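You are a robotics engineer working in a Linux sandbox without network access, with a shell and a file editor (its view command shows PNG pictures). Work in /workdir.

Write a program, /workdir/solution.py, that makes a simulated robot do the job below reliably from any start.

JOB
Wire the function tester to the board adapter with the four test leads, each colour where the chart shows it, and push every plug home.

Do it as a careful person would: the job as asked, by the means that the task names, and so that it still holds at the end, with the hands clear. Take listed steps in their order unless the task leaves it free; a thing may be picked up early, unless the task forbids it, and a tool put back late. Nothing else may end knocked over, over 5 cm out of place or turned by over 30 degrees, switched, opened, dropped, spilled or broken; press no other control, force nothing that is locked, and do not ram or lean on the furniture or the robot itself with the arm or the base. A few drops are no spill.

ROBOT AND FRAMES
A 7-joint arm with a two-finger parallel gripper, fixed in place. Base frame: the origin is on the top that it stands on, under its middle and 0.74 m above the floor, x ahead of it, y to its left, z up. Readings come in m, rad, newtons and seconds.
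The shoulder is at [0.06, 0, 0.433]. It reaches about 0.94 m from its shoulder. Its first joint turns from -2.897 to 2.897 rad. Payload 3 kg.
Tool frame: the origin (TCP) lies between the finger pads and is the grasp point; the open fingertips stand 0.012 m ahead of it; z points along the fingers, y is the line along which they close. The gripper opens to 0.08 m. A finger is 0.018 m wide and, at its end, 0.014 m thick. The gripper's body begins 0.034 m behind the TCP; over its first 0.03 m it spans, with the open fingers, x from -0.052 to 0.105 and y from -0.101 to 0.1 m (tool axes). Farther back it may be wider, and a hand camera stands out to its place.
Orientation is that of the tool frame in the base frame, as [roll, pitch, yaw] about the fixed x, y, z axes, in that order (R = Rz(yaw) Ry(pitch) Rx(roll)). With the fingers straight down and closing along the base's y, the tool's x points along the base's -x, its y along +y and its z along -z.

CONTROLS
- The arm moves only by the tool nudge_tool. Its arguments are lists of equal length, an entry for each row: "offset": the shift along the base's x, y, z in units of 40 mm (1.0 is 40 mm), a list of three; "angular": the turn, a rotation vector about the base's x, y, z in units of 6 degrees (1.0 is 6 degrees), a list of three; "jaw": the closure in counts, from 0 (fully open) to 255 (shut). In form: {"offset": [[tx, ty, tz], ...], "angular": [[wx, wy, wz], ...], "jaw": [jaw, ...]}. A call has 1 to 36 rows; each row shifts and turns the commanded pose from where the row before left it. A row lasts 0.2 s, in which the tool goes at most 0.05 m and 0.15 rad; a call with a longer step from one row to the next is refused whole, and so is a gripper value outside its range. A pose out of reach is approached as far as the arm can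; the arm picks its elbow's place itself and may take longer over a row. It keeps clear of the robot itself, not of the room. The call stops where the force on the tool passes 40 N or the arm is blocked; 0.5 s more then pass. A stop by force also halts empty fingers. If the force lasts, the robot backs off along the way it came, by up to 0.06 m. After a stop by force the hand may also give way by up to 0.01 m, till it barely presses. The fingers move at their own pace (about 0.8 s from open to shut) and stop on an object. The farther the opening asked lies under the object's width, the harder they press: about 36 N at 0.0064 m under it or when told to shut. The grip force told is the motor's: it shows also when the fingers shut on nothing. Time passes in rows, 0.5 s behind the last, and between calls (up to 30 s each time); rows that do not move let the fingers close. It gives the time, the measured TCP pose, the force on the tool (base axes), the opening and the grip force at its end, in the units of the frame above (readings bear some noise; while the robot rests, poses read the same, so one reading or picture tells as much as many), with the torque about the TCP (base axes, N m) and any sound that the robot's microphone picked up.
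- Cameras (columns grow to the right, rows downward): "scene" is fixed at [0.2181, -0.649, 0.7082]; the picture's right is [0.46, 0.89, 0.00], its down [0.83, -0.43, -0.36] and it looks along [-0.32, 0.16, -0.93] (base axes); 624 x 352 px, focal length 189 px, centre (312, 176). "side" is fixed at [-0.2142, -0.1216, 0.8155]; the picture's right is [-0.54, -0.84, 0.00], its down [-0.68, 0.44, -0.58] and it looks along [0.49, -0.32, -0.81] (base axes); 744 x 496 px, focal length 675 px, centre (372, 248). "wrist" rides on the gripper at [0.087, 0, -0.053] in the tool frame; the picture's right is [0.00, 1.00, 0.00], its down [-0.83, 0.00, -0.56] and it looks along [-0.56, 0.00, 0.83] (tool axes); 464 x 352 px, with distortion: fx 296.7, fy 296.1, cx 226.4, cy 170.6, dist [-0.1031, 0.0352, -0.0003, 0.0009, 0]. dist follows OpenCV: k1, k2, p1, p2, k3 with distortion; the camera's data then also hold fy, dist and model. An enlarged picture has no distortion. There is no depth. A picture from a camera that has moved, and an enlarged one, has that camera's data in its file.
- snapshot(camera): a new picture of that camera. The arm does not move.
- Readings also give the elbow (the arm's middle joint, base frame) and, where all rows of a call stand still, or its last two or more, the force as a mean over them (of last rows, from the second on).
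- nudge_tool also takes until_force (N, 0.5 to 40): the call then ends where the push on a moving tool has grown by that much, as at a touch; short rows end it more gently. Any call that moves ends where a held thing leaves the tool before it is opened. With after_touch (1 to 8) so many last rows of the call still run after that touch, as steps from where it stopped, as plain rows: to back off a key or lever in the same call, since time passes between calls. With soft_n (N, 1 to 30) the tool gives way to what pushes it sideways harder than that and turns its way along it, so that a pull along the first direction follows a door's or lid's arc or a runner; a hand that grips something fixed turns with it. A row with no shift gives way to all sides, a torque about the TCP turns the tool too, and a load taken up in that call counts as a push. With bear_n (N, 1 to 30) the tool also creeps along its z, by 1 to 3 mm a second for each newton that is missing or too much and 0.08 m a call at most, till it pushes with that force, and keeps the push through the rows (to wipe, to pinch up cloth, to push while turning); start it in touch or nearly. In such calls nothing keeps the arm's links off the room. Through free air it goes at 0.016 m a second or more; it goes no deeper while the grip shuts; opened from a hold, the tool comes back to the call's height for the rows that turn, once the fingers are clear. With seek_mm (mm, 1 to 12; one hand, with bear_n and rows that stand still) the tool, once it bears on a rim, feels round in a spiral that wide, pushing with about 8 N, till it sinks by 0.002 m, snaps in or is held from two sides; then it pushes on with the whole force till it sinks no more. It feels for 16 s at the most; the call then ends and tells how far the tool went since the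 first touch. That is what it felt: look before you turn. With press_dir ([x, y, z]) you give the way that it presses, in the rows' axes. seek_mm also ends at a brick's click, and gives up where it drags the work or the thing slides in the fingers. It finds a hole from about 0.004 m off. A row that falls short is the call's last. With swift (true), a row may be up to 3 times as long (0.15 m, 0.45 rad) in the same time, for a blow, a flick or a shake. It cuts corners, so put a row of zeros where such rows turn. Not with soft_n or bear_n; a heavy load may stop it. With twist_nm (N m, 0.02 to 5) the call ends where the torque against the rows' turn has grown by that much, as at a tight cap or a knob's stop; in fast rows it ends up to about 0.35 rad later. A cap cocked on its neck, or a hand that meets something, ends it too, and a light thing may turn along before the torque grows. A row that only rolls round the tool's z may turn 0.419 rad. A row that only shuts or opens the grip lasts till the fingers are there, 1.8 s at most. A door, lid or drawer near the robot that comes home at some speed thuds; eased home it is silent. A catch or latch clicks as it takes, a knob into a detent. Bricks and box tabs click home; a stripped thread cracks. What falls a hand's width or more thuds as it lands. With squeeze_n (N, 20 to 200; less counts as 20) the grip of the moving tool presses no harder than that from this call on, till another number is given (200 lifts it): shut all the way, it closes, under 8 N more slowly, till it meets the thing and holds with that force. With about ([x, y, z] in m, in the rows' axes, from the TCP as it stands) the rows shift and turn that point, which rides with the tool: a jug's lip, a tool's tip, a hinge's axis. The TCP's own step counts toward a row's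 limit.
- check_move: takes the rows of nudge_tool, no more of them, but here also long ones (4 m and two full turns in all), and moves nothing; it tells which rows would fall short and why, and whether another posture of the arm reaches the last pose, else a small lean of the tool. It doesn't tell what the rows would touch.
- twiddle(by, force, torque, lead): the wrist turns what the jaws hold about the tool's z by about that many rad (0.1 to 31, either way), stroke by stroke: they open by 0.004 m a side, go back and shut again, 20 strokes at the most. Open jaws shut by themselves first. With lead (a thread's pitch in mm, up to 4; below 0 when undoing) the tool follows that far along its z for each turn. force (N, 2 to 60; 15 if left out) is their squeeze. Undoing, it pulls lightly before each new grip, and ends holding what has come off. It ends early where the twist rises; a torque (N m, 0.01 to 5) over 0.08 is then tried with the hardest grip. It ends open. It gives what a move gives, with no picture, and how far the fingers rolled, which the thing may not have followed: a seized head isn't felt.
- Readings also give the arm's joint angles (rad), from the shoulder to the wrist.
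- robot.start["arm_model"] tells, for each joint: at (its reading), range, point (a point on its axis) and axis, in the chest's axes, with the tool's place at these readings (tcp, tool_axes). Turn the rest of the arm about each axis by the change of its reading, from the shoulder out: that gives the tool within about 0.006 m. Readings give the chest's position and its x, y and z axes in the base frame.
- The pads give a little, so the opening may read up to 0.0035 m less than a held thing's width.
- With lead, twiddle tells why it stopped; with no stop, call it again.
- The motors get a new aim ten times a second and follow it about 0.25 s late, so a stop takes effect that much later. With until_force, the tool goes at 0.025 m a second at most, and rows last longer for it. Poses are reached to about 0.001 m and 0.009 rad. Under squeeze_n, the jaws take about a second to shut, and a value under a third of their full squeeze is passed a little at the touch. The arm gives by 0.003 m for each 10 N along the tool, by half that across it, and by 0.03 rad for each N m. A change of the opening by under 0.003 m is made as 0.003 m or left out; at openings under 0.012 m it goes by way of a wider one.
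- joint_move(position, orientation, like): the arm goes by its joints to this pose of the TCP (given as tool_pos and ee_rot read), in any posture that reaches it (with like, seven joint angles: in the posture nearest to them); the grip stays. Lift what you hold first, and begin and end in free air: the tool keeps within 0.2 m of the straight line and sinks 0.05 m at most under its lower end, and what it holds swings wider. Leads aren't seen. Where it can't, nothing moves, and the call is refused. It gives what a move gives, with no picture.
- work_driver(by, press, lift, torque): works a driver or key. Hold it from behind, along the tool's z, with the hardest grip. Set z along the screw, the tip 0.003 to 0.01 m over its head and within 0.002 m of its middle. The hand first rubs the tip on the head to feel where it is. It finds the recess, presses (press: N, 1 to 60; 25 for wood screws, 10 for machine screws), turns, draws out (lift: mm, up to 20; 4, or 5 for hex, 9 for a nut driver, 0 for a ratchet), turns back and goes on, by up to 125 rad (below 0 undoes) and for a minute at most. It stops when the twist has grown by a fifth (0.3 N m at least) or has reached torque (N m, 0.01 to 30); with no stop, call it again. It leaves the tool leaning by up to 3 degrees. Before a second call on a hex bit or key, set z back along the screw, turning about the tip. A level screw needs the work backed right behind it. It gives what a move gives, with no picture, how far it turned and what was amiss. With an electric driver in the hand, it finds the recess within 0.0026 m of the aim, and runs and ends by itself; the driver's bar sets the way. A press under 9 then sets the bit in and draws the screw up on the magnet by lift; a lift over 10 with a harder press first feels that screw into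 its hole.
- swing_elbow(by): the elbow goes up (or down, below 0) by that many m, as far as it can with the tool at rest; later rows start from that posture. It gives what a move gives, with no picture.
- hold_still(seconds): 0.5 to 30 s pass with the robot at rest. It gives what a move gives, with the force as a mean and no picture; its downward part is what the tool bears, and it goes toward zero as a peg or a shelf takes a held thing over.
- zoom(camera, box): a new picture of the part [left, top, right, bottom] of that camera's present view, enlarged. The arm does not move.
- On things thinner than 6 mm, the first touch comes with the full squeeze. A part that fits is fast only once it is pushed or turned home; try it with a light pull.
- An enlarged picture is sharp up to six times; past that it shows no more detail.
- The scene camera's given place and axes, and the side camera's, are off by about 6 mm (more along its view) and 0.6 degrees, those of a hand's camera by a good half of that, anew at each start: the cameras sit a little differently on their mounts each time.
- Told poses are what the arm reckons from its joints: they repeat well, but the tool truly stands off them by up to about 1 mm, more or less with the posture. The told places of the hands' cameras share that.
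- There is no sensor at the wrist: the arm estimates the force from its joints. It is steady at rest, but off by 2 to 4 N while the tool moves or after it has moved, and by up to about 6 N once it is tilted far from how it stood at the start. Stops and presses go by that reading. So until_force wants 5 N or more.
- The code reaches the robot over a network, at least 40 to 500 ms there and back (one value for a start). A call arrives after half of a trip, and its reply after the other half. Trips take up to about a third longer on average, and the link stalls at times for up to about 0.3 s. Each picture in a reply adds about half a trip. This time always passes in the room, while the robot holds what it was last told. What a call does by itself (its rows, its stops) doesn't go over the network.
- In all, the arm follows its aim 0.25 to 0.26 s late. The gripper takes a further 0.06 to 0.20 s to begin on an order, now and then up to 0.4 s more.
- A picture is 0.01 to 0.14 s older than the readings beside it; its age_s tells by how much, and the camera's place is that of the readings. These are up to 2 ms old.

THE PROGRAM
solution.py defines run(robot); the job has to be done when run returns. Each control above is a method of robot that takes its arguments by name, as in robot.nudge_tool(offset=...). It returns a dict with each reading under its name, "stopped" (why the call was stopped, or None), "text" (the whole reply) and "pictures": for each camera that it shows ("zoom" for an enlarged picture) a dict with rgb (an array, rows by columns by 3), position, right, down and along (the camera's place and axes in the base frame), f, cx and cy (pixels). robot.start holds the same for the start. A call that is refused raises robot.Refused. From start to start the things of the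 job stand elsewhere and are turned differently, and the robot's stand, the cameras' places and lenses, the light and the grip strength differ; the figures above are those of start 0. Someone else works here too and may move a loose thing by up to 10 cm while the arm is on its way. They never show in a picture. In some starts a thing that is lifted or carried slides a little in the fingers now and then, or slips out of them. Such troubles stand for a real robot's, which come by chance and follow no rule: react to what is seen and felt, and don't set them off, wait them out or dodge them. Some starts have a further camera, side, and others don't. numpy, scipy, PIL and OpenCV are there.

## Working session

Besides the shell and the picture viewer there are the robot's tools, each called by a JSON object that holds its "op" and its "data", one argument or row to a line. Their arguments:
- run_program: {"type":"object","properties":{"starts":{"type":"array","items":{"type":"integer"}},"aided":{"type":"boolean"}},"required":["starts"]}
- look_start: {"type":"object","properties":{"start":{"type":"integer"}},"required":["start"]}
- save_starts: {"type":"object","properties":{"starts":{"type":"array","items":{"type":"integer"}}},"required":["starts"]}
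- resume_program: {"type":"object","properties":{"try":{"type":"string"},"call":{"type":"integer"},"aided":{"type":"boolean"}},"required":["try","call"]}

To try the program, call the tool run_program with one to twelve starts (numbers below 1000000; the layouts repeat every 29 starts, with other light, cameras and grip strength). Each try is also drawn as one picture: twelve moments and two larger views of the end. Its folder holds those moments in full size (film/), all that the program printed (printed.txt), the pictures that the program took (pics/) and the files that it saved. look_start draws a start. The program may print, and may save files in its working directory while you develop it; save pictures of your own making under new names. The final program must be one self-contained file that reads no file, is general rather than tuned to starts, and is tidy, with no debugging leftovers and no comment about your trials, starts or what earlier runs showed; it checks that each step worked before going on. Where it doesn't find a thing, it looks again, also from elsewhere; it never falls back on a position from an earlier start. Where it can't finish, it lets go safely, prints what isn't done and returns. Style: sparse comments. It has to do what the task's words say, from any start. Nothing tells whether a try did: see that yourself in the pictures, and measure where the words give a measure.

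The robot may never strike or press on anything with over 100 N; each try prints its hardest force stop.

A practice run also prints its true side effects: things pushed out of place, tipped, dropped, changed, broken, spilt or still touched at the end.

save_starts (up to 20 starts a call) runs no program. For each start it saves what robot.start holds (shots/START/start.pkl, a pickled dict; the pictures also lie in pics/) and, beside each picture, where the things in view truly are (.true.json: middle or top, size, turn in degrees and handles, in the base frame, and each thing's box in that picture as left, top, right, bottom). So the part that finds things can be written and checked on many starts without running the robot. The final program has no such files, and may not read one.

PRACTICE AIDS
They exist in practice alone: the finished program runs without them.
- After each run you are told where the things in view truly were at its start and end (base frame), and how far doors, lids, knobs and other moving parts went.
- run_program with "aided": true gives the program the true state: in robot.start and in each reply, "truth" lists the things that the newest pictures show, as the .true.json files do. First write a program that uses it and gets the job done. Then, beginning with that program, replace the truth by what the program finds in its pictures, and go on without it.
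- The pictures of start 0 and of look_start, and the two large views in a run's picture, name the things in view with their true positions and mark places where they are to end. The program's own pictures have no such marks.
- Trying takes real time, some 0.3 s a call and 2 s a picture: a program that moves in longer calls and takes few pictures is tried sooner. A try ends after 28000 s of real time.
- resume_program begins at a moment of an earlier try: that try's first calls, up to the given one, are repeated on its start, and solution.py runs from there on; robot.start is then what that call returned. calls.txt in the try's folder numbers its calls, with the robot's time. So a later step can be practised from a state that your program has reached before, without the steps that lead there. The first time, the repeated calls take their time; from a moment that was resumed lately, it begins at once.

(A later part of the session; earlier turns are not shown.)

```bash
cd /workdir/dev; cat p6_wire.py
```

```text
    def study_chart(self):
        centre = self.origin + 0.216 * self.inward + 0.13 * UP
        for distance, slant, aside in ((0.48, 1.0, 0), (0.55, 0.9, 0), (0.45, 1.1, 0.06), (0.45, 1.1, -0.06)):
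            view = self.look(centre - 0.04 * self.inward + aside * self.along, distance, self.inward, slant, 0.3)
            wiring = view and read_chart(view, centre, self.along, turn(self.along, -0.33) @ UP)
            if wiring:
                self.wiring, self.open = wiring, set(wiring)
                return
        raise GiveUp("the chart could not be read")

    def plug_at(self, socket, depth=PIN, roll=0.0, height=0.0):
        entry = self.entries[socket]
        return Pose(self.sockets[socket] + depth * entry + height * UP, turn(entry, roll) @ level(entry))

    def seated(self, without=None):
        return [plug_block(self.plug_at(socket)) for socket in set(self.wiring) - self.open - {without}]

    def anchors(self, colour):
        return [self.plug_at(socket) for socket in set(self.wiring) - self.open if self.wiring[socket] == colour]

    def open_for(self, colour):
        return sorted(socket for socket in self.open if self.wiring[socket] == colour)

    def away(self, socket):
        return np.sign(self.along @ (self.sockets[socket] - self.arm.pivots[0]))

    def insertion(self, socket, held):
        """The tool's poses above the socket, before it and with the plug home."""
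        return [tool_for(self.plug_at(socket, depth, self.rolls[socket], height), held)
                for depth, height in ((-0.015, 0.04), (-0.015, 0), (PIN, 0))]

    def room(self, pose, gap, plugs):
        return np.minimum(self.arm.hand_room(pose, plugs), finger_room(pose, gap, plugs))

    def plan_sockets(self):
        """Near the stand the hand must lean away from it, and then needs some other sockets empty."""
        self.rolls, self.needs_empty, self.show_poses, held = {}, {}, {}, nominal_grip(LOW_GRIP)
        for socket in self.wiring:
            best = (np.inf, 0)
            for roll in np.arange(0, 0.7, 0.05):
                self.rolls[socket] = self.away(socket) * roll
                poses = self.insertion(socket, held)
                cost = 3 * roll + 300 * max(0, 0.01 - min(self.arm.hand_room(pose) for pose in poses))
                if cost < best[0]:
                    best = min(best, (cost + self.arm.route(poses)[1] / 3, self.rolls[socket]))
            self.rolls[socket] = best[1]
            self.needs_empty[socket] = {
                other for other in self.wiring if other != socket and 0.002 > min(
                    self.room(pose, 0.02, [plug_block(self.plug_at(other))]) for pose in self.insertion(socket, held))}
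            for aside in (0, 0.05, 0.1, 0.15):
                spot = self.sockets[socket] - 0.11 * self.inward + self.away(socket) * aside * self.along
                pose = self.show_poses[socket] = Pose(spot + 0.05 * UP, hand_axes(self.inward, -0.2))
                if self.arm.hand_room(pose) > 0.03 and self.arm.route([pose])[1] < 1.5:
                    break

    def screens(self):
        return [*STAND, *self.boxes, *self.seated(), *finger_blocks(self.arm.pose, self.arm.gap)]

    def survey(self):
        """The bench's map and the loose plugs by colour; looks from more places while some are missing."""
        bench = Bench(self.origin, self.inward, {self.wiring[socket] for socket in set(self.wiring) - self.open})
        side = np.sign(self.along @ (self.arm.pose.p - self.origin) + 1e-9)
        rounds = (((0.29, -0.15), (0, -0.18), (-0.29, -0.15)),
                  ((-0.15, -0.25), (0.15, -0.25), (0.38, -0.24), (0.36, 0), (-0.36, 0), (-0.38, -0.24)))
        self.arm.set_gap(0.08)
        for places, scatter in zip(rounds, (0.01, 0.04)):
            for u, n in places + self.arm.rng.uniform(-scatter, scatter, np.shape(places)):
                view = self.look(self.origin + side * u * self.along + n * self.inward, 0.43, self.inward, 0, 0.3)
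                if view:
                    bench.add(view, self.screens())
            loose = {colour: bench.plugs(colour, len(self.open_for(colour))) for colour in COLOURS}
            if sum(map(len, loose.values())) == len(self.open):
                break
        for colour, plugs in loose.items():
            if len(plugs) == len(self.open_for(colour)) - 1:
                plugs += filter(None, [bench.far_end(colour, (plugs + self.anchors(colour))[0])])
        return bench, loose

    def look_closely(self, bench, colour, plug):
        """Adds a look from straight above a plug to the map; gives the plug as seen there, or None."""
        middle = plug_block(plug).centre
        view = self.look(middle, 0.24, self.inward, 0, 0.1)
        if view:
            bench.add(view, self.screens())
        found = bench.plugs(colour, len(self.open_for(colour)))
        return min((seen for seen in found if np.linalg.norm(plug_block(seen).centre - middle) < 0.04),
                   key=lambda seen: np.linalg.norm(seen.p - plug.p), default=None)

    def cramped(self, plug, seated):
        """For one or many plug poses: how hard it is for the arm to get at the plug."""
        pick = tool_for(plug, nominal_grip(LOW_GRIP))
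        radius = np.linalg.norm((pick.p - self.arm.pivots[0])[..., :2], axis=-1)
        return (100 * np.maximum(0, 0.02 - self.room(pick, GRIP_GAP, seated + self.boxes[:2]))
                + 25 * np.maximum(0, np.abs(radius - 0.51) - 0.21))

    def laid_cable(self, colour):
        """Roughly where a lead will lie when both its plugs are in."""
        a, b = (boot_of(self.plug_at(socket)) for socket, its in self.wiring.items() if its == colour)
        t, span = np.linspace(0, 1, 60)[:, None], np.linalg.norm(b - a)
        sag = 0.54 * np.sqrt(max(0, LEAD_LENGTH ** 2 - span ** 2)) * self.inward
        pinch = 0.47 * (span - 0.16) * unit(b - a)
        return ((1 - t) ** 3 * a + t ** 3 * b
                + 3 * t * (1 - t) * ((1 - t) * (a + pinch) + t * (b - pinch) - sag))

    def foresee(self, bench, colour, plugs):
        """A lead as it lies, with all the ways to go on with it."""
        sockets, done = self.open_for(colour), Stage([], self.laid_cable(colour), [])

        def move(plug, socket, after, extra=0):
            cost = np.linalg.norm(self.sockets[socket] - plug.p) + min(3, self.cramped(plug, self.seated()))
            return Move(plug, socket, cost + extra, after)

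        stage = Stage(sockets, bench.spots(colour), [])
        if len(plugs) == 1:
            stage.moves = [move(plugs[0], socket, done) for socket in sockets]
        if len(plugs) == 2:
            halves = [bench.cable(colour, plug)[:22] for plug in plugs]
            for (a, b), (socket, rest) in product(((0, 1), (1, 0)), (sockets, sockets[::-1])):
                plug, partner, goal = plugs[a], plugs[b], self.plug_at(socket)
                grip, home = (pose.p - GRIP_AT * pose.R[:, 0] for pose in (plug, goal))
                chain = np.r_[[grip], spaced(np.r_[halves[a], halves[b][::-1]], 0.025), [partner.p - PIN * partner.R[:, 0]]]
                shifts = np.r_[np.linspace(grip, home - 0.09 * self.inward, 11), [home - 0.045 * self.inward, home]] - grip
                turns = wrap(angle_of(goal.R[:, 0]) - angle_of(plug.R[:, 0])) * np.minimum(1, np.arange(13) / 10)
                (cable,), ends = dragged(chain, shifts[:, None], turns[:, None])
                moved, cable = Pose(ends.p[0], ends.R[0]), spaced(cable, 0.005)
                sides = np.sign(np.array([plug.p - partner.p, goal.p - partner.p, goal.p - self.sockets[rest]]) @ self.along)
                extra = (0.5 * np.abs(np.diff(sides)).sum() + 3 * nearness(cable[:60], moved)
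                         + 10 * np.linalg.norm(plug_block(moved).centre - plug_block(partner).centre))
                stage.moves.append(move(plug, socket, Stage([rest], cable, [move(moved, rest, done)]), extra))
        return stage

    def blocks(self, socket, later):
        return any(socket in self.needs_empty[other] for other in later)

    def plan_moves(self, bench, loose):
        """The insertions that can come next, first those after which the fewest plugs get covered by cables."""
        @lru_cache(None)
        def hindrance(stage, move):
            return (100 * self.blocks(move.socket, stage.sockets) + 0.1 * (len(stage.sockets) == 1)
                    + (3 if len(stage.sockets) < 2 else 1) * nearness(stage.cable, move.plug))

        def options(stages):
            for i, stage in enumerate(stages):
                for move in stage.moves:
                    cost = move.cost + sum(hindrance(other, move) for other in stages if other is not stage)
                    yield cost + remaining((*stages[:i], move.after, *stages[i + 1:])), move

        @lru_cache(None)
        def remaining(stages):
            return min((cost for cost, _ in options(stages)), default=0)

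        ranked = sorted(options([self.foresee(bench, colour, loose[colour]) for colour in COLOURS]), key=lambda o: o[0])
        return [(cost, move) for cost, move in ranked if not self.blocks(move.socket, self.open)]

    def plan_grasp(self, bench, colour, plug):
        """A grip that leaves all cables outside the fingers, which may have to push one off the plug.

        It is higher where a cable lies flat beside the plug, and narrow where the fingers must press one down."""
        def crossed(layer, pose, zone):
            return bench.under(layer, pose, zone).max() > 0.6

        if self.failures_at(plug.p) > 1:
            return None
        others, fixed = bench.others(colour), self.seated() + self.boxes[:2]
        hanging = [other for other in bench.hanging if other != colour]
        before = crossed(others, plug, BEFORE_GRIP)
        behind = any(crossed(np.minimum(others, bench.layer(other)), plug, BEHIND_GRIP) for other in hanging)
        penned = behind and (before or crossed(others, plug, WAY_FORWARD) or (self.origin - plug.p) @ self.inward < 0.05)
        landings = [-back for back in (0.012, 0.022, 0.032) if not behind]
        grips = [*product((LOW_GRIP, HIGH_GRIP), (0, 0.2, -0.2), [GRIP_GAP], [0]),
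                 *product([LOW_GRIP], [0], [GRIP_GAP], landings), *product([HIGH_GRIP], [0], [TIGHT_GAP], [0, *landings])]
        for height, skew, gap, landing in grips:
            draw = 0 if penned else 0.04 * behind - 0.03 * bool(before or landing)
            grasp = Grasp(plug, skew, nominal_grip(height), gap, landing, draw, 3 * penned + 2.5 * (gap == TIGHT_GAP))
            axis, poses = shifted(plug, landing * plug.R[:, 0]), taking(grasp)
            in_the_way = (crossed(bench.tall if height == HIGH_GRIP else bench.anything, swivelled(axis, skew), UNDER_FINGERS)
                          or any(crossed(bench.layer(other) * (bench.ahead < HANGING), axis, BETWEEN_FINGERS)
                                 for other in hanging if other != "black"))
            if not (crossed(others, axis, GRIP_ZONE) or in_the_way and gap == GRIP_GAP
                    or min(self.room(pose, gap, fixed) for pose in poses) < 0.002 or self.arm.route(poses)[1] > 6):
                return grasp
        return None

    def failures_at(self, spot):
        return sum(np.linalg.norm(spot - other) < 0.012 for other in self.failed)

    def ways(self, first, last):
        """Chains of tool poses from one pose to another, turning either way round."""
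        swing = wrap(angle_of(last.R[:, 1]) - angle_of(first.R[:, 1]))
        for angle in (swing, swing - 2 * np.pi * np.sign(swing))[:1 + int(abs(swing) > 0.1)]:
            rest = Rotation.from_matrix((turn(UP, angle) @ first.R).T @ last.R).as_rotvec()
            count = int(max(np.linalg.norm(last.p - first.p) / 0.08, abs(angle) / 0.4, np.linalg.norm(rest) / 0.25))
            for arch in (0, 0.035, 0.07):
                poses = [Pose(first.p + t * (last.p - first.p) + arch * (t < 1) * UP,
                              turn(UP, t * angle) @ first.R @ Rotation.from_rotvec(t * rest).as_matrix())
                         for t in np.linspace(0, 1, count + 2)[1:]]
                if all(self.arm.hand_room(pose) > 0.012 for pose in poses[:-1]):
                    yield poses
                    break

    def plan_pickup(self, grasp, socket):
        """The posture above the plug from which it can be carried to the socket, or None."""
        poses = taking(grasp)
        routes = [self.arm.route(poses + way) for way in self.ways(poses[-1], self.show_poses[socket])]
        chain, _ = min(routes, key=lambda route: route[1], default=(None, 0))
        return chain[0] if chain else None

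    def sight_plug(self, colour, guess, spread, half_width):
        view = self.picture(guess.p - BODY_MIDDLE * guess.R[:, 0], half_width)
        return fit_plug(view, colour, guess, spread, finger_blocks(self.arm.pose, self.arm.gap))

    def take(self, colour, grasp, posture):
        arm = self.arm
        arm.set_gap(grasp.gap + 0.03 * abs(grasp.skew))
        if not arm.reach(posture):
            raise Setback("the plug was not reached")
        plug, match = self.sight_plug(colour, grasp.plug, (0.004, 0.004, 0, 0, 0, 0.1), 0.07)
        ahead, aside, _ = seen_from(grasp.plug, plug).p
        if match < 0.6 or abs(aside) > 0.008 or abs(ahead) > 0.015:
            raise Setback("the plug does not lie where it was seen")
        # Seen aslant, a plug that lies on a cable seems farther off than it is.
        plug = shifted(plug, (np.clip(ahead, -0.002, 0.002) - ahead) * plug.R[:, 0])
        _, landed, pick, *lifting = taking(grasp._replace(plug=plug))
        self.shut_on_plug(*(landed, pick)[:1 + bool(grasp.landing)])
        self.holding = pick
        for pose in lifting:
            self.check_hold(arm.slide(pose, 0.01))

    def shut_on_plug(self, *poses):
        arm, across = self.arm, poses[0].R[:, 1]
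        if (arm.can_slide(poses[0]) and arm.slide(shifted(poses[0], 0.025 * unit(UP - across[2] * across)))
                and all(arm.slide(pose, 0.004, until_force=8) or arm.near(pose, 0.003, 0.05) for pose in poses)):
            arm.set_gap(0)
        if not 0.0105 < arm.gap < 0.0138:
            raise Setback("the fingers did not close on the plug alone")

    def check_hold(self, arrived=True):
        if self.arm.gap < 0.009:
            self.holding = None
            raise Setback("the plug slipped out")
        if not arrived:
            raise Setback("the hand was stopped on its way")

    def carry(self, goal, onward=()):
        for _ in range(3):
            routes = [(*self.arm.route([*way, *onward], holding=True), way) for way in self.ways(self.arm.pose, goal)]
            chain, _, way = min(routes, key=lambda route: route[1], default=(None, 0, ()))
            if chain:
                for q in chain[:len(way)]:
                    self.check_hold(self.arm.to_posture(q))
                return
        raise Setback("no way was found for the plug")

    def in_hand(self, colour, held):
        """How the plug really lies between the fingers."""
< truncated lines 256-272 >
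...   self.check_hold()
        return self.depth_in(socket, carried_by(arm.pose, held))

    def enter(self, socket, held):
        """Gets the pin into the socket, feeling for it if the pin meets the rim."""
        arm, before = self.arm, self.insertion(socket, held)[1]
        self.check_hold(arm.can_slide(before) and arm.slide(before, 0.005, until_force=10))
        self.advance(socket, held, -0.005, 0.004, until_force=8)
        depth = self.advance(socket, held, 0.01, 0.0012, until_force=7)
        if depth < 0.0035:
            self.advance(socket, held, depth - 0.003, 0.002)
            arm.feel(bear_n=20, seek_mm=5, press_dir=self.entries[socket].tolist())
        if self.depth_in(socket, carried_by(arm.pose, held)) > 0.0035:
            self.push_home(socket, held, (23, 32))
        self.check_hold()
        if "snap" not in arm.heard and self.depth_in(socket, carried_by(arm.pose, held)) < 0.0055:
            self.advance(socket, held, -0.015, 0.004)
            raise Setback("the pin did not find the socket")

    def push_home(self, socket, held, forces):
        for force in forces:
            if "snap" not in self.arm.heard:
                pushing = -np.dot(self.arm.reply["wrist_force"], self.entries[socket])
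                self.advance(socket, held, PIN + 0.018, 0.001, until_force=float(np.clip(force - pushing, 5, force)))

    def connect(self, socket, grasp, posture):
        colour = self.wiring[socket]
        self.failed.append(grasp.plug.p)
        self.take(colour, grasp, posture)
        self.carry(self.show_poses[socket], self.insertion(socket, grasp.held)[:1])
        held = self.in_hand(colour, grasp.held)
        self.tried.append(socket)
        # A picture may mislead the same way each time.
        if self.tried.count(socket) % 3 == 0:
            held = grasp.held
        above, *onward = self.insertion(socket, held)
        if min(self.room(pose, 0.013, self.seated()) for pose in onward) < -0.002:
            raise Setback("the hand has no room at the socket")
        self.carry(above, onward)
        self.arm.heard.discard("snap")
        self.enter(socket, held)
        self.holding, self.failed, self.depths[socket] = None, [], PIN
        self.open.remove(socket)
        self.unchecked.add(socket // 5)
        if not self.open:
            self.unchecked, self.unpressed = {0, 1}, set(self.wiring)
        elif "snap" in self.arm.heard:
            self.unchecked.clear()

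    def is_home(self, socket):
        return socket not in self.open and self.depths[socket] > PIN - 0.003

    def press(self, socket):
        """Grips a plug that is in its socket afresh and pushes it as far as it goes."""
        arm, held = self.arm, nominal_grip(LOW_GRIP)
        self.unpressed.remove(socket)
        self.pressed.append(socket)
        if all(other // 5 != socket // 5 for other in self.unpressed):
            self.unchecked.add(socket // 5)
        pose = tool_for(self.plug_at(socket, min(PIN, self.depths[socket]), self.rolls[socket]), held)
        if self.room(pose, 0.02, self.seated(without=socket)) < -0.001:
            return
        routes = (arm.route([shifted(pose, 0.06 * UP), pose, self.insertion(socket, held)[2]]) for _ in range(5))
        arm.set_gap(0.02)
        if not any(chain and arm.reach(chain[0]) for chain, _ in routes):
            raise Setback("the plug was not reached")
        try:
            self.shut_on_plug(pose)
        finally:
            if arm.gap < 0.006:
                self.open.add(socket)
                del self.depths[socket]
        arm.heard.discard("snap")
        self.push_home(socket, held, (18,) if self.is_home(socket) else (23, 32))

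    def review(self, box):
        """Looks at a box's plugs from above, to see how deep each is in its socket."""
        self.arm.set_gap(0.08)
        view = self.look(self.sockets[5 * box + 2] - 0.035 * self.inward, 0.25, self.inward, 0.1, 0.12)
        if not view:
            raise Setback("the plugs could not be looked at")
        screens = [*STAND[:2], *self.boxes, *finger_blocks(self.arm.pose, self.arm.gap)]
        for socket in [socket for socket in self.depths if socket // 5 == box]:
            guess = self.plug_at(socket, PIN - 0.002, self.rolls[socket])
            plug, match = fit_plug(view, self.wiring[socket], guess, (0.004, 0.001, 0, 0, 0, 0), screens, self.seated())
            self.depths[socket] = self.depth_in(socket, plug)
            if match < 0.5 or self.depths[socket] < 0.001:
                self.open.add(socket)
                self.unpressed.discard(socket)
            else:
                if not self.is_home(socket) and self.pressed.count(socket) < 4:
                    self.unpressed.add(socket)
                self.open.discard(socket)
        self.unchecked.remove(box)

    def let_go(self):
        """Lays a plug that is still held back where it lay, opens the hand a little and draws it back."""
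        arm = self.arm
        if self.holding is not None:
            pick = self.holding
            try:
                arm.slide(shifted(arm.pose, UP * max(0, 0.08 - arm.pose.p[2])))
                self.carry(shifted(pick, 0.07 * UP))
            except Setback:
                pass
            if self.holding is not None:
                arm.slide(shifted(arm.pose, UP * (pick.p[2] + 0.002 - arm.pose.p[2])), 0.005, until_force=8)
            self.holding = None
        if not arm.near(arm.aim, 0.002, 1):
            arm.slide(arm.pose, 0.004)
        if arm.gap < 0.016:
            arm.set_gap(0.02)
        if arm.pose.p[2] < 0.09:
            arm.slide(shifted(arm.pose, -arm.pose.R[:, 2] * min(0.075, 0.11 - arm.pose.p[2])))

    def from_edge(self, points):
        return BENCH_DEPTH + (points - self.origin) @ self.inward

    def drags(self, bench, colour, plug, partners, coming):
        """Ways to draw a plug by its cable to a free place, away from a coming cable: (cost, grip pose, shift)."""
        cable, own, others = bench.cable(colour, plug), bench.layer(colour), bench.others(colour)
        to_others, to_tall = bench.clearances(colour, np.r_[[plug.p], cable[:20]])
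        anchors, spine = self.anchors(colour), patch((-46, -37, -28), (0,))
        later = np.reshape([self.laid_cable(other) for other in COLOURS if other != colour and self.open_for(other)], (-1, 3))
        seats = [plug_block(self.plug_at(socket)) for socket in set(self.wiring) - set(self.open_for(colour))]
        to_edge = np.inf if anchors else max(0, self.from_edge(cable).min())
        for i in range(2, min(len(cable) - 1, 31), 2):
            run, ends = flat(cable[i - 1] - cable[i + 1]), cable[i] + PULLS
            spot, beside = Pose(cable[i], level(run)), np.abs(AROUND_CABLE[:, 1]) > 0.0075
            if (bench.under(others, spot, AROUND_CABLE).max() > 0.5 or bench.at(own, cable[i - 1:i + 2]).min() < 0.3
                    or bench.under(own, spot, AROUND_CABLE[beside]).max() > 0.6
                    or self.from_edge(cable[i]) < 0.025):
                continue
            steps = np.linspace(0.1, 1, 10)[:, None, None] * PULLS
            chain = np.r_[spaced(cable[i::-1], 0.02), [plug.p - PIN * plug.R[:, 0]]]
            _, plugs = dragged(chain, steps, np.zeros(steps.shape[:2]))
            cost = (self.cramped(plugs, seats) + 3 * np.linalg.norm(PULLS, axis=1) + 0.04 * i
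                    + 5 * np.clip((0.05 - bench.under(to_tall, plugs, spine).min(-1)) / 0.03, 0, 1)
                    + 2 * np.clip(1 - bench.under(to_others, plugs, spine).min(-1) / 0.04, 0, 1)
                    + 0.5 * (1 - plugs.R[..., 0] @ self.inward) + 15 * np.maximum(0, -PULLS @ self.inward - to_edge)
                    + 5 * nearness(coming, plugs) + 0.7 * nearness(later, plugs)
                    + 60 * np.maximum(0, 0.07 - self.from_edge(plugs.p - BODY_MIDDLE * plugs.R[..., 0])))
            sweeping = sum(weight * np.clip(2 - bench.at(gaps, cable[i] + steps).min(0) / 0.01, 0, 1)
                           for weight, gaps in ((6, to_others), (3, to_tall)))
            allowed = ((unit(PULLS) @ run < 0.3) | (i < 5)) & (np.linalg.norm(plugs.p - plug.p, axis=1) > 0.02)
            for points in (ends, plugs.p):
                allowed &= (self.from_edge(points) > 0.03) & (np.abs((points - self.origin) @ self.along) < 0.42)
            for boot in map(boot_of, partners + anchors):
                slack = max(0.8 * (LEAD_LENGTH - 0.01 * i), np.linalg.norm(cable[i] - boot))
                cost += (200 if anchors else 20) * np.maximum(0, np.linalg.norm(ends - boot, axis=1) - slack)
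            for swing, tilt in product((0, 0.5, -0.5, np.pi, np.pi + 0.5, np.pi - 0.5), (0, 0.4, -0.4)):
                axes = hand_axes(turn(UP, swing) @ run, tilt)
                grip = Pose(cable[i] * [1, 1, 0] + (0.013 + 0.006 * abs(tilt)) * UP - 0.01 * axes[:, 2] * [1, 1, 0], axes)
                rooms = [self.room(shifted(grip, t * PULLS), 0.02, self.seated() + self.boxes[:2]) for t in (0, 0.5, 1)]
                for k in np.flatnonzero(allowed & (cost < 10) & (np.min(rooms, 0) > 0.003) & (not self.failures_at(grip.p))):
                    yield cost[k] + sweeping[k] + 0.8 * abs(np.sin(swing)) + 2 * abs(tilt), grip, PULLS[k]

    def plan_drag(self, bench, colour, plug, partners, coming=np.empty((0, 3))):
        unreachable = []
        for cost, grip, shift in sorted(self.drags(bench, colour, plug, partners, coming), key=lambda option: option[0]):
            if sum(grip is other for other in unreachable) < 2 and len(unreachable) < 80:
                chain, strain = self.arm.route([shifted(grip, by) for by in (0.08 * UP, 0, shift / 2, shift)])
                if strain < 4:
                    # A plug that hangs over the bench's edge would catch on it unless it is lifted.
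                    return Drag(cost, grip, shift, 0.09 * (self.from_edge(plug_block(plug).centre) < 0.015), chain[0])
                unreachable.append(grip)
        return None

    def drag(self, grip, shift, lift, posture):
        arm = self.arm
        self.failed.append(grip.p)
        arm.set_gap(0.02)
        if not (arm.reach(posture) and arm.can_slide(grip) and arm.slide(shifted(grip, 0.015 * UP))):
            raise Setback("the cable was not reached")
        if arm.slide(shifted(grip, 0.002 * UP), 0.003, until_force=8):
            arm.slide(shifted(grip, -0.005 * UP), 0.0006, until_force=6)
        if arm.pose.p[2] < grip.p[2] + 0.0015:
            arm.slide(shifted(arm.pose, 0.0007 * UP))
            arm.set_gap(0)
        if not 0.0008 < arm.gap < 0.0048:
            raise Setback("the cable was not caught")
        for by in (0, lift * UP + shift / 4, shift) if lift else (0, shift):
            goal = shifted(grip, by + 0.006 * UP)
            if not (arm.can_slide(goal) and arm.slide(goal, 0.005, until_force=10 if lift else 7)):
                back = 0 if lift else np.clip((arm.pose.p - grip.p) @ unit(shift), 0, 0.025)
                arm.slide(shifted(arm.pose, -back * unit(shift)), 0.005)
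                raise Setback("the cable was not drawn all the way")

    def plan_clearing(self, bench, loose, move):
        """A drag that first frees another lead's plug, which would be hard to get at after this move."""
        drags, bare = [], Bench(self.origin, self.inward, set())
        for colour in COLOURS:
            for plug in loose[colour] * (colour != self.wiring[move.socket] and self.cleared.count(colour) < 3):
                trouble = 5 * nearness(move.after.cable, plug)
                if self.cramped(plug, self.seated()) > 1 and not self.plan_grasp(bare, colour, plug):
                    trouble += 5
                drag = trouble > 3.2 and self.plan_drag(bench, colour, plug, but(loose[colour], plug), move.after.cable)
                if drag and drag.cost < trouble:
                    drags.append((drag.cost - trouble, colour, drag))
        _, colour, drag = min(drags, key=lambda item: item[0], default=(0, None, None))
        self.cleared.append(colour)
        return drag

    def step(self):
        """Puts in the next plug, or first draws a plug to where it can be taken."""
        bench, loose = self.survey()
        tried, options = set(), []
        for cost, move in self.plan_moves(bench, loose):
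            if id(move.plug) in tried or any(option[0] <= cost for option in options):
                continue
            tried.add(id(move.plug))
            colour = self.wiring[move.socket]
            plug = self.look_closely(bench, colour, move.plug)
            grasp = plug and self.plan_grasp(bench, colour, plug)
            posture = grasp and self.plan_pickup(grasp, move.socket)
            if posture is not None:
                options.append((cost + grasp.risk, move, (grasp, posture)))
            if posture is None or grasp.risk:
                drag = self.plan_drag(bench, colour, plug or move.plug, but(loose[colour], move.plug))
                if drag:
                    options.append((cost + 0.7 * drag.cost, move, drag))
        if not options:
            self.failed, self.unchecked = [], {socket // 5 for socket in self.depths}
            raise Setback("no plug can be taken or drawn free")
        _, move, how = min(options, key=lambda option: option[0])
        drag = how if isinstance(how, Drag) else self.plan_clearing(bench, loose, move)
        if drag:
            self.drag(*drag[1:])
        else:
            self.connect(move.socket, *how)

    def wire(self):
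        self.find_boxes()
        self.study_chart()
        self.plan_sockets()
        fewest, patience = len(self.open), PATIENCE
        while self.unchecked or self.unpressed or self.open:
            if not patience:
                raise GiveUp("no more headway was made")
            try:
                if self.unchecked:
                    self.review(min(self.unchecked))
                elif self.unpressed:
                    self.press(min(self.unpressed))
                else:
                    self.step()
            except (Setback, self.robot.Refused) as setback:
                print(f"Trying again: {setback}.")
            self.let_go()
            if "pop" in self.arm.heard:
                self.arm.heard.remove("pop")
                self.unchecked = {0, 1}
            patience = PATIENCE if len(self.open) < fewest else patience - 1
            fewest = min(fewest, len(self.open))

    def report(self):
        missing = [f"{colour} in {SOCKET_NAMES[socket]}" for socket, colour in sorted(self.wiring.items())
                   if not self.is_home(socket)]
        if not self.wiring:
            print("Not done: no lead is plugged in.")
        elif missing:
            print(f"Not done: {', '.join(missing)}.")
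        else:
            print("Done: all plugs are home.")


def run(robot):
    job = Job(robot)
    try:
        job.wire()
    except Exception as reason:
        print(f"Stopping: {reason}.")
        with suppress(robot.Refused):
            job.let_go()
    job.report()
```

```bash
cd /workdir/dev; sed -n 252,276p p6_wire.py; cat dbg.py; cat h.py; cat t14.py; cat t25.py; cat t26.py; cat ev.sh tr.sh; cat maps.py; cat build.sh
```

```text
        raise Setback("no way was found for the plug")

    def in_hand(self, colour, held):
        """How the plug really lies between the fingers."""
        expected = carried_by(self.arm.pose, held)
        plug, match = self.sight_plug(colour, expected, (0.003, 0.001, 0.003, 0, 0.1, 0), 0.04)
        self.check_hold()
        slid = seen_from(expected, plug)
        if match < 0.75 or abs(slid.R[2, 0]) > 0.3 or np.linalg.norm(slid.p) > 0.016:
            raise Setback("the plug has slid too far in the fingers")
        return carried_by(held, Pose(slid.p * [1, 0, 1], slid.R))

    def depth_in(self, socket, plug):
        return (plug.p - self.sockets[socket]) @ self.entries[socket]

    def advance(self, socket, held, depth, step, **guards):
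        """Moves along the socket's axis till the pin is that deep; gives the depth that it reached."""
        arm = self.arm
        rest = depth - self.depth_in(socket, carried_by(arm.aim, held))
        arm.slide(shifted(arm.aim, rest * self.entries[socket]), step, **guards)
        self.check_hold()
        return self.depth_in(socket, carried_by(arm.pose, held))

    def enter(self, socket, held):
        """Gets the pin into the socket, feeling for it if the pin meets the rim."""


# ---- development logging
import pickle, time, traceback
np.set_printoptions(precision=3, suppress=True, linewidth=200)
_run = run
def run(robot):
    LOG = []; out = open('trace.txt', 'w'); state = {}
    def say(*a): out.write(' '.join(map(str, a)) + '\n'); out.flush()
    def brief(v):
        if isinstance(v, Pose): return f'P{np.round(v.p*1000,1).tolist()}'
        if isinstance(v, np.ndarray): return str(np.round(v,3).tolist())
        if isinstance(v, float): return f'{v:.4g}'
        if isinstance(v, (tuple, list)): return '(' + ','.join(brief(x) for x in v) + ')'
        if isinstance(v, dict): return '{' + ','.join(f'{k}:{brief(x)}' for k, x in v.items()) + '}'
        return str(v)[:60] if isinstance(v, (str, int, bool, set, np.generic, type(None))) else type(v).__name__
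    stack = []
    def wrap_(cls, name, quiet=False):
        f = getattr(cls, name)
        def g(self, *a, **k):
            if cls is Job: state['job'] = self
            if not quiet: say('  ' * (len(stack) - 1) + '>', name, brief(a) if name in ('connect','drag','sight_plug','press') else '')
            if name == 'drag' and self.cleared[-1:] and len(self.cleared) > state.get('cl', 0): say('  CLEARING', self.cleared[-1])
            if name in ('drag', 'connect'):
                state['cl'] = len(self.cleared)
                b = state['survey'][0]; px = lambda p: tuple(int(x) for x in (p - b.corner) @ b.axes * 1000)
                p, q = (a[0].p, a[0].p + a[1]) if name == 'drag' else (a[1].plug.p, self.sockets[a[0]])
                cv2.arrowedLine(state['im'], px(p), px(q), (255, 0, 255) if name == 'drag' else (0, 200, 200), 2)
                cv2.imwrite(f'map{state["n"]:02d}.png', state['im'][50:560, 30:1070, ::-1]); state['drags'] = state.get('drags', 0) + (name == 'drag')
            stack.append(name)
            try:
                r = f(self, *a, **k)
            except Setback as e:
                say('  ' * len(stack), '!', e, self.arm.q) if not hasattr(e,'told') else 0; e.told=1; raise
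            except Exception:
                if name == 'wire': say(traceback.format_exc()); real_print(traceback.format_exc()[-500:])
                raise
            finally: stack.pop()
            if name == 'review': say('  depths', {s: round(float(x) * 1000, 1) for s, x in self.depths.items() if s // 5 == a[0]}, self.open)
            if name == 'survey': state['survey'] = r; state['n'] = state.get('n', 0) + 1; say('  MAP', state['n'], 'missing' * (len(self.open) - sum(map(len, r[1].values()))))
            if r is not None and not quiet and name != 'survey': say('  ' * len(stack) + '<', name, brief(r))
            if name == 'picture':
                LOG.append(dict(stack=list(stack), picture=r.picture, tool=tuple(self.arm.pose), gap=self.arm.gap, fix=self.fix, truth=state.get('truth'), args=state.get('args'), open=set(self.open), n=state.get('n', 0)))
                if 'sight_plug' in stack: say('  ' * len(stack), 'pic', len(LOG) - 1)
            if name == 'plan_sockets': say(brief(self.rolls), self.needs_empty)
            if name in ('survey', 'look_closely'):
                b, loose = state['survey']
                im = (255 * (1 - b.layers @ np.array([[0,1,1],[0,.2,1],[1,.7,0],[1,1,1]]))).clip(0, 255).astype(np.uint8)
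                im[~np.isfinite(b.range)] = (200, 255, 200)
                for c in COLOURS:
                    for pl in loose[c]:
                        cv2.polylines(im, [np.round((pl.p + np.array([[0,0,0],[-.014,.009,0],[-.048,.009,0],[-.048,-.009,0],[-.014,-.009,0]]) @ pl.R.T - b.corner) @ b.axes * 1000).astype(np.int32)], True, (0,160,0), 2)
                state['im'] = im
                cv2.imwrite(f'map{state["n"]:02d}.png', im[50:560, 30:1070, ::-1])
            return r
        setattr(cls, name, g)
    for n in 'plan_sockets survey look_closely take carry in_hand enter let_go connect drag sight_plug press review wire'.split():
        if hasattr(Job, n): wrap_(Job, n)
    wrap_(Job, 'picture', True)
    for n in ('sight_plug', 'in_hand'):
        def keep(f):
            def g(self, *a, **k):
                state['args'] = [tuple(x) if isinstance(x, Pose) else x for x in a]
                return f(self, *a, **k)
            return g
        setattr(Job, n, keep(getattr(Job, n)))
    class Spy:
        Refused = robot.Refused; start = robot.start; count = 0
        def __getattr__(self, name):
            def call(**k):
                Spy.count += 1
                try: r = getattr(robot, name)(**k)
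                except robot.Refused as e:
                    say('   REFUSED', name, str(e)[:200], state['job'].arm.q, np.array(k.get('like', 0))); raise
                if 'truth' in r and name in ('zoom', 'snapshot'): state['truth'] = r['truth']
                if name == 'check_move':
                    if 'fall short' in r['text']: say('   SHORT', r['text'][:200])
                elif name == 'nudge_tool' or r.get('stopped'):
                    j = state.get('job'); heard = [l for l in r['text'].split('\n') if 'heard' in l or 'sank' in l or 'first touch' in l]
                    extra = {a: b for a, b in k.items() if a in ('until_force', 'seek_mm')}
                    say('  ' * len(stack), f'#{Spy.count} t{r["time"]:.0f}', name[:5], extra or '', np.round(np.array(r['tool_pos']) * 1000, 1), 'F', np.round(r['wrist_force'], 1), 'gap', round(r['finger_gap'] * 1000, 1), (r['stopped'] or '')[:70], [h[:160] for h in heard] or '')
                return r
            return call
    global print
    said = []; import builtins; real_print = builtins.print
    def print(text):
        if text not in said: real_print(text)
        said.append(text)
    try:
        _run(Spy())
    except Exception:
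        say(traceback.format_exc()); print(traceback.format_exc()[-400:])
    finally:
        j = state.get('job')
        pickle.dump(dict(log=LOG, **{k: getattr(j, k, None) for k in ('fix', 'origin', 'inward', 'sockets', 'entries', 'wiring')}), open('log.pkl', 'wb'))
        real_print('END open', j and j.open, 'time', j and j.arm.reply['time'], 'calls', Spy.count, 'setbacks', len(said), 'drags', state.get('drags'))
exec(open('/workdir/dev/off.py').read())
def at_map(j,d,n,close=True):
    g=[e for e in d['log'] if e['stack'][-1:]==['survey'] and e['n']==n-1]
    j.open=set(g[0]['open']);j.depths={s:PIN for s in set(j.wiring)-j.open}
    if close: g+=[e for e in d['log'] if e['stack'][-1:]==['look_closely'] and e['n']==n]
    b=Bench(j.origin,j.inward,{j.wiring[s] for s in set(j.wiring)-j.open})
    for e in g: b.add(View(e['picture'],e['fix']),[*STAND,*j.boxes,*j.seated(),*finger_blocks(Pose(*e['tool']),.08)])
    loose={c:b.plugs(c,len(j.open_for(c))) for c in COLOURS}
    for c,plugs in loose.items():
        if len(plugs)==len(j.open_for(c))-1: plugs+=filter(None,[b.far_end(c,(plugs+j.anchors(c))[0])])
    return b,loose
exec(open('/workdir/dev/off.py').read())
def at_map(j,d,n,close=True):
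    g=[e for e in d['log'] if e['stack'][-1:]==['survey'] and e['n']==n-1]
    j.open=set(g[0]['open']);j.depths={s:PIN for s in set(j.wiring)-j.open}
    if close: g+=[e for e in d['log'] if e['stack'][-1:]==['look_closely'] and e['n']==n]
    b=Bench(j.origin,j.inward,{j.wiring[s] for s in set(j.wiring)-j.open})
    for e in g: b.add(View(e['picture'],e['fix']),[*STAND,*j.boxes,*j.seated(),*finger_blocks(Pose(*e['tool']),.08)])
    loose={c:b.plugs(c,len(j.open_for(c))) for c in COLOURS}
    for c,plugs in loose.items():
        if len(plugs)==len(j.open_for(c))-1: plugs+=filter(None,[b.far_end(c,(plugs+j.anchors(c))[0])])
    return b,loose
if __name__=='__main__' and len(sys.argv)>2:
  j,d=load(sys.argv[1]);j.plan_sockets()
  un=lambda p:np.round([(p-j.origin)@j.along,(p-j.origin)@j.inward],3).tolist()
  sd=lambda D:D and f'{D.cost:.1f} at {un(D.grip.p)} by {un(D.shift+j.origin)}'
  for n in map(int,sys.argv[2:]):
    b,loose=at_map(j,d,n);print('map',n,j.open)
    M=j.plan_moves(b,loose);seen=set();best=np.inf
    for C,m in M:
        if id(m.plug) in seen or C>best: continue
        seen.add(id(m.plug));c=j.wiring[m.socket];G=j.from_edge(m.plug.p)>0 and j.plan_grasp(b,c,m.plug)
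        s=f'  {c} {un(m.plug.p)} ->{m.socket} cost {C:.2f} grasp {G and [round(float(x),4) for x in G if np.isscalar(x)]}'
        if G:
            best=min(best,C+G.risk);j.cleared=[];t=time.time();D=j.plan_clearing(b,loose,m);s+=f' CLEAR {j.cleared} {sd(D)} {time.time()-t:.0f}s'
        if not G or G.risk:
            D=j.plan_drag(b,c,m.plug,but(loose[c],m.plug));s+=f' drag {sd(D)}'
            if D: best=min(best,C+.7*D.cost)
        print(s)
exec(open('/workdir/dev/h.py').read())
j,d=load('020_start27');a=j.arm;a.q=np.array([-2.676,0.733,1.014,2.779,-1.21,1.004,-3.641]);a.gap=.08;t=a.forward(a.q)[0];a.pose=Pose(t.p[0],t.R[0]);print(a.pose.p)
def why(x,y):
    steps=np.linspace(0,1,20)[:,None];tool,pv,ax=a.forward(x+steps*(y-x))
    tips=a.room_for(tool.p[:,None]+tool.R[:,:,1][:,None]*[[-.5],[.5]]*a.gap,0.025)
    line=tool.p[0]+steps*(tool.p[-1]-tool.p[0])
    return [np.round([r[0],r.min(),r[-1]],3).tolist() for r in (a.hand_room(tool),a.link_room(pv,ax),tips)],round(np.linalg.norm(tool.p-line,axis=1).max(),3)
for by in (.03,.06,.13,.22):
    r=a.raised(a.q,by);print(by,r,r and why(a.q,r[0]))
g=j.viewpoint(j.origin-0.18*j.inward,0.43,j.inward,0);ch,c=a.route([g]);print(ch,c,why(a.q,ch[0]))
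exec(open('/workdir/dev/h.py').read())
L=[]
for r in sys.argv[1:]:
    j,d=load(r);b,loose=at_map(j,d,1,False);A=b.stacking(loose);print(r,{k:v for k,v in A.items() if v})
    g=[e for e in d['log'] if e['stack'][-1:]==['survey'] and e['n']==0][:3]
    im=np.zeros((600,1100,3),np.uint8);rng=np.full((600,1100),9.)
    for e in g:
        v=View(e['picture'],e['fix']);dist=np.linalg.norm(b.points-v.eye,axis=2);m=dist<rng;im[m]=v.warp(v.rgb,b.points)[m];rng[m]=dist[m]
    im=im[170:510,220:880].copy();cv2.putText(im,r[9:],(5,330),0,1,(255,255,255),2);L.append(cv2.resize(im,None,fx=1.15,fy=1.15))
mont(L,2,'/workdir/v/m.png')
sh /workdir/dev/tr.sh $1 | grep -v "^ *#" | grep -v "look_closely\|> wire\|> enter\|sight_plug\|plan_sockets\|set(),\|File \|r = f\|raise \|Traceback" | sed 's/^ *REFUSED.*/REF/; s/^> drag (P\[\([-0-9]*\)[.0-9]*, \([-0-9]*\).*\],\[\([-0-9.]*\), \([-0-9.]*\), [-0.]*\],\([.0-9]*\),.*/drag \1,\2 by \3,\4 \5/; s/^> connect (\([0-9]\),(P\[\([-0-9]*\)[.0-9]*, \([-0-9]*\)[^]]*\],\([-0-9.]*\),P\[[^,]*, [^,]*, \([^]]*\)\],\([^)]*\)).*/con\1 \2,\3 \4 h\5 \6/; s/ \[[-0-9. ]*\]$//; s/> review//; s/> press /pr/; s/ h20.3 0.024,0,0,0$//' | cut -c1-90 | paste -sd' ' | sed 's/ MAP/\n/g; s/  */ /g; s/\( REF\)\{2,\}/ REF+/g' | cut -c1-${2:-330}
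# compact trace: tr.sh run [from to]
grep -v "> survey\|> choose\| pic \|gap 80.. *$\|gap 79.. *$\|in_hand\|> carry\|> take\|> let_go\|> sight_plug\|study_chart\|plan_leans" /workdir/runs/$1/trace.txt | sed -e 's/stopped in row \([0-9]*\): the force on the tool changed by as much as was.\{0,5\}/STOP\1 /; s/nudge //; s/until_force/uf/; s/  */ /g; s/, 6.5\]/]/g; s/\(\.[0-9]\)[0-9]\{4,\}/\1/g' | sed -e 's/^\(> connect ([0-9],P\[[^]]*\],[-0-9.]*\),P\[[^,]*, [^,]*, \([^]]*\)\].*/\1 h\2/' | cut -c1-${4:-210} | sed -n "${2:-1},${3:-1000}p"
import sys,cv2,numpy as np
sys.path.insert(0,'/workdir/dev')
from u import mont
r=sys.argv[1];L=[]
for k in sys.argv[2:]:
    im=cv2.imread(f'/workdir/runs/{r}/map{int(k):02d}.png')[50:470,100:940].copy();cv2.putText(im,k,(5,410),0,1,(0,0,0),2)
    L.append(cv2.resize(im,None,fx=.6,fy=.6,interpolation=cv2.INTER_AREA))
mont(L,3,'/workdir/v/m.png',rgb=False)
cd /workdir/dev
cat p1_base.py p2_arm.py p3_view.py p4_leads.py p5_job.py p6_wire.py > clean.py
if [ "$1" = clean ]; then cp clean.py ../solution.py; else cat clean.py dbg.py > ../solution.py; fi
python -c "import ast;ast.parse(open('/workdir/solution.py').read())"
```

```bash
cd /workdir/dev; sh ev.sh 020_start21 200 | sed 's/depths.*//' | head -30; echo; sh ev.sh 020_start22 200 | sed 's/depths.*//' | head -40; python maps.py 020_start21 1 2 3 4 5 6 7 8 9; cp ../v/m.png ../v/m21.png; python maps.py 020_start22 1 2 3 4 5 6 7 8 9 10 11 12
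```

```text
 1 con5 344,-500 0 
 2 con9 227,-284 0 
 3 con8 300,-270 0 
 4 con6 242,-418 0 h20.3 0.024,0,0.04,0 
 5 con3 442,-570 0 
 6 con4 328,-331 0 
 7 drag 245,-522 by 0.077,-0.185 0 CLEARING red 
 8 drag 292,-540 by -0.069,-0.029 0 
 9 con0 408,-601 0 h20.3 0.024,0,0.04,0 
 10 
 11 
 12 
 13 
 14 
 15 
 16 
 17 
 18 
 19 
 20 
 21 
 22 
 23 <run_path>.GiveUp: no more headway was made 


 1 REF+ con8 203,-193 0 
 2 con1 150,-232 0 
 3 con0 315,-298 0 
 4 con6 378,-407 0 h20.3 0.024,0,0.04,0 
 5 drag 289,-403 by 0.03,0.0 0 CLEARING blue 
 6 con3 503,-534 0 
 7 con9 360,-334 0 
 8 con5 490,-619 0 
 9 con4 238,-211 0 h22.6 0.018,0,0,5.5 ! the hand was stopped on its way 
 10 
 11 drag 375,-478 by 0.141,-0.141 0 ! the cable was not drawn all the way 
 12 
 13 
 14 
 15 
 16 
 17 
 18 
 19 
 20 
 21 
 22 
 23 
```

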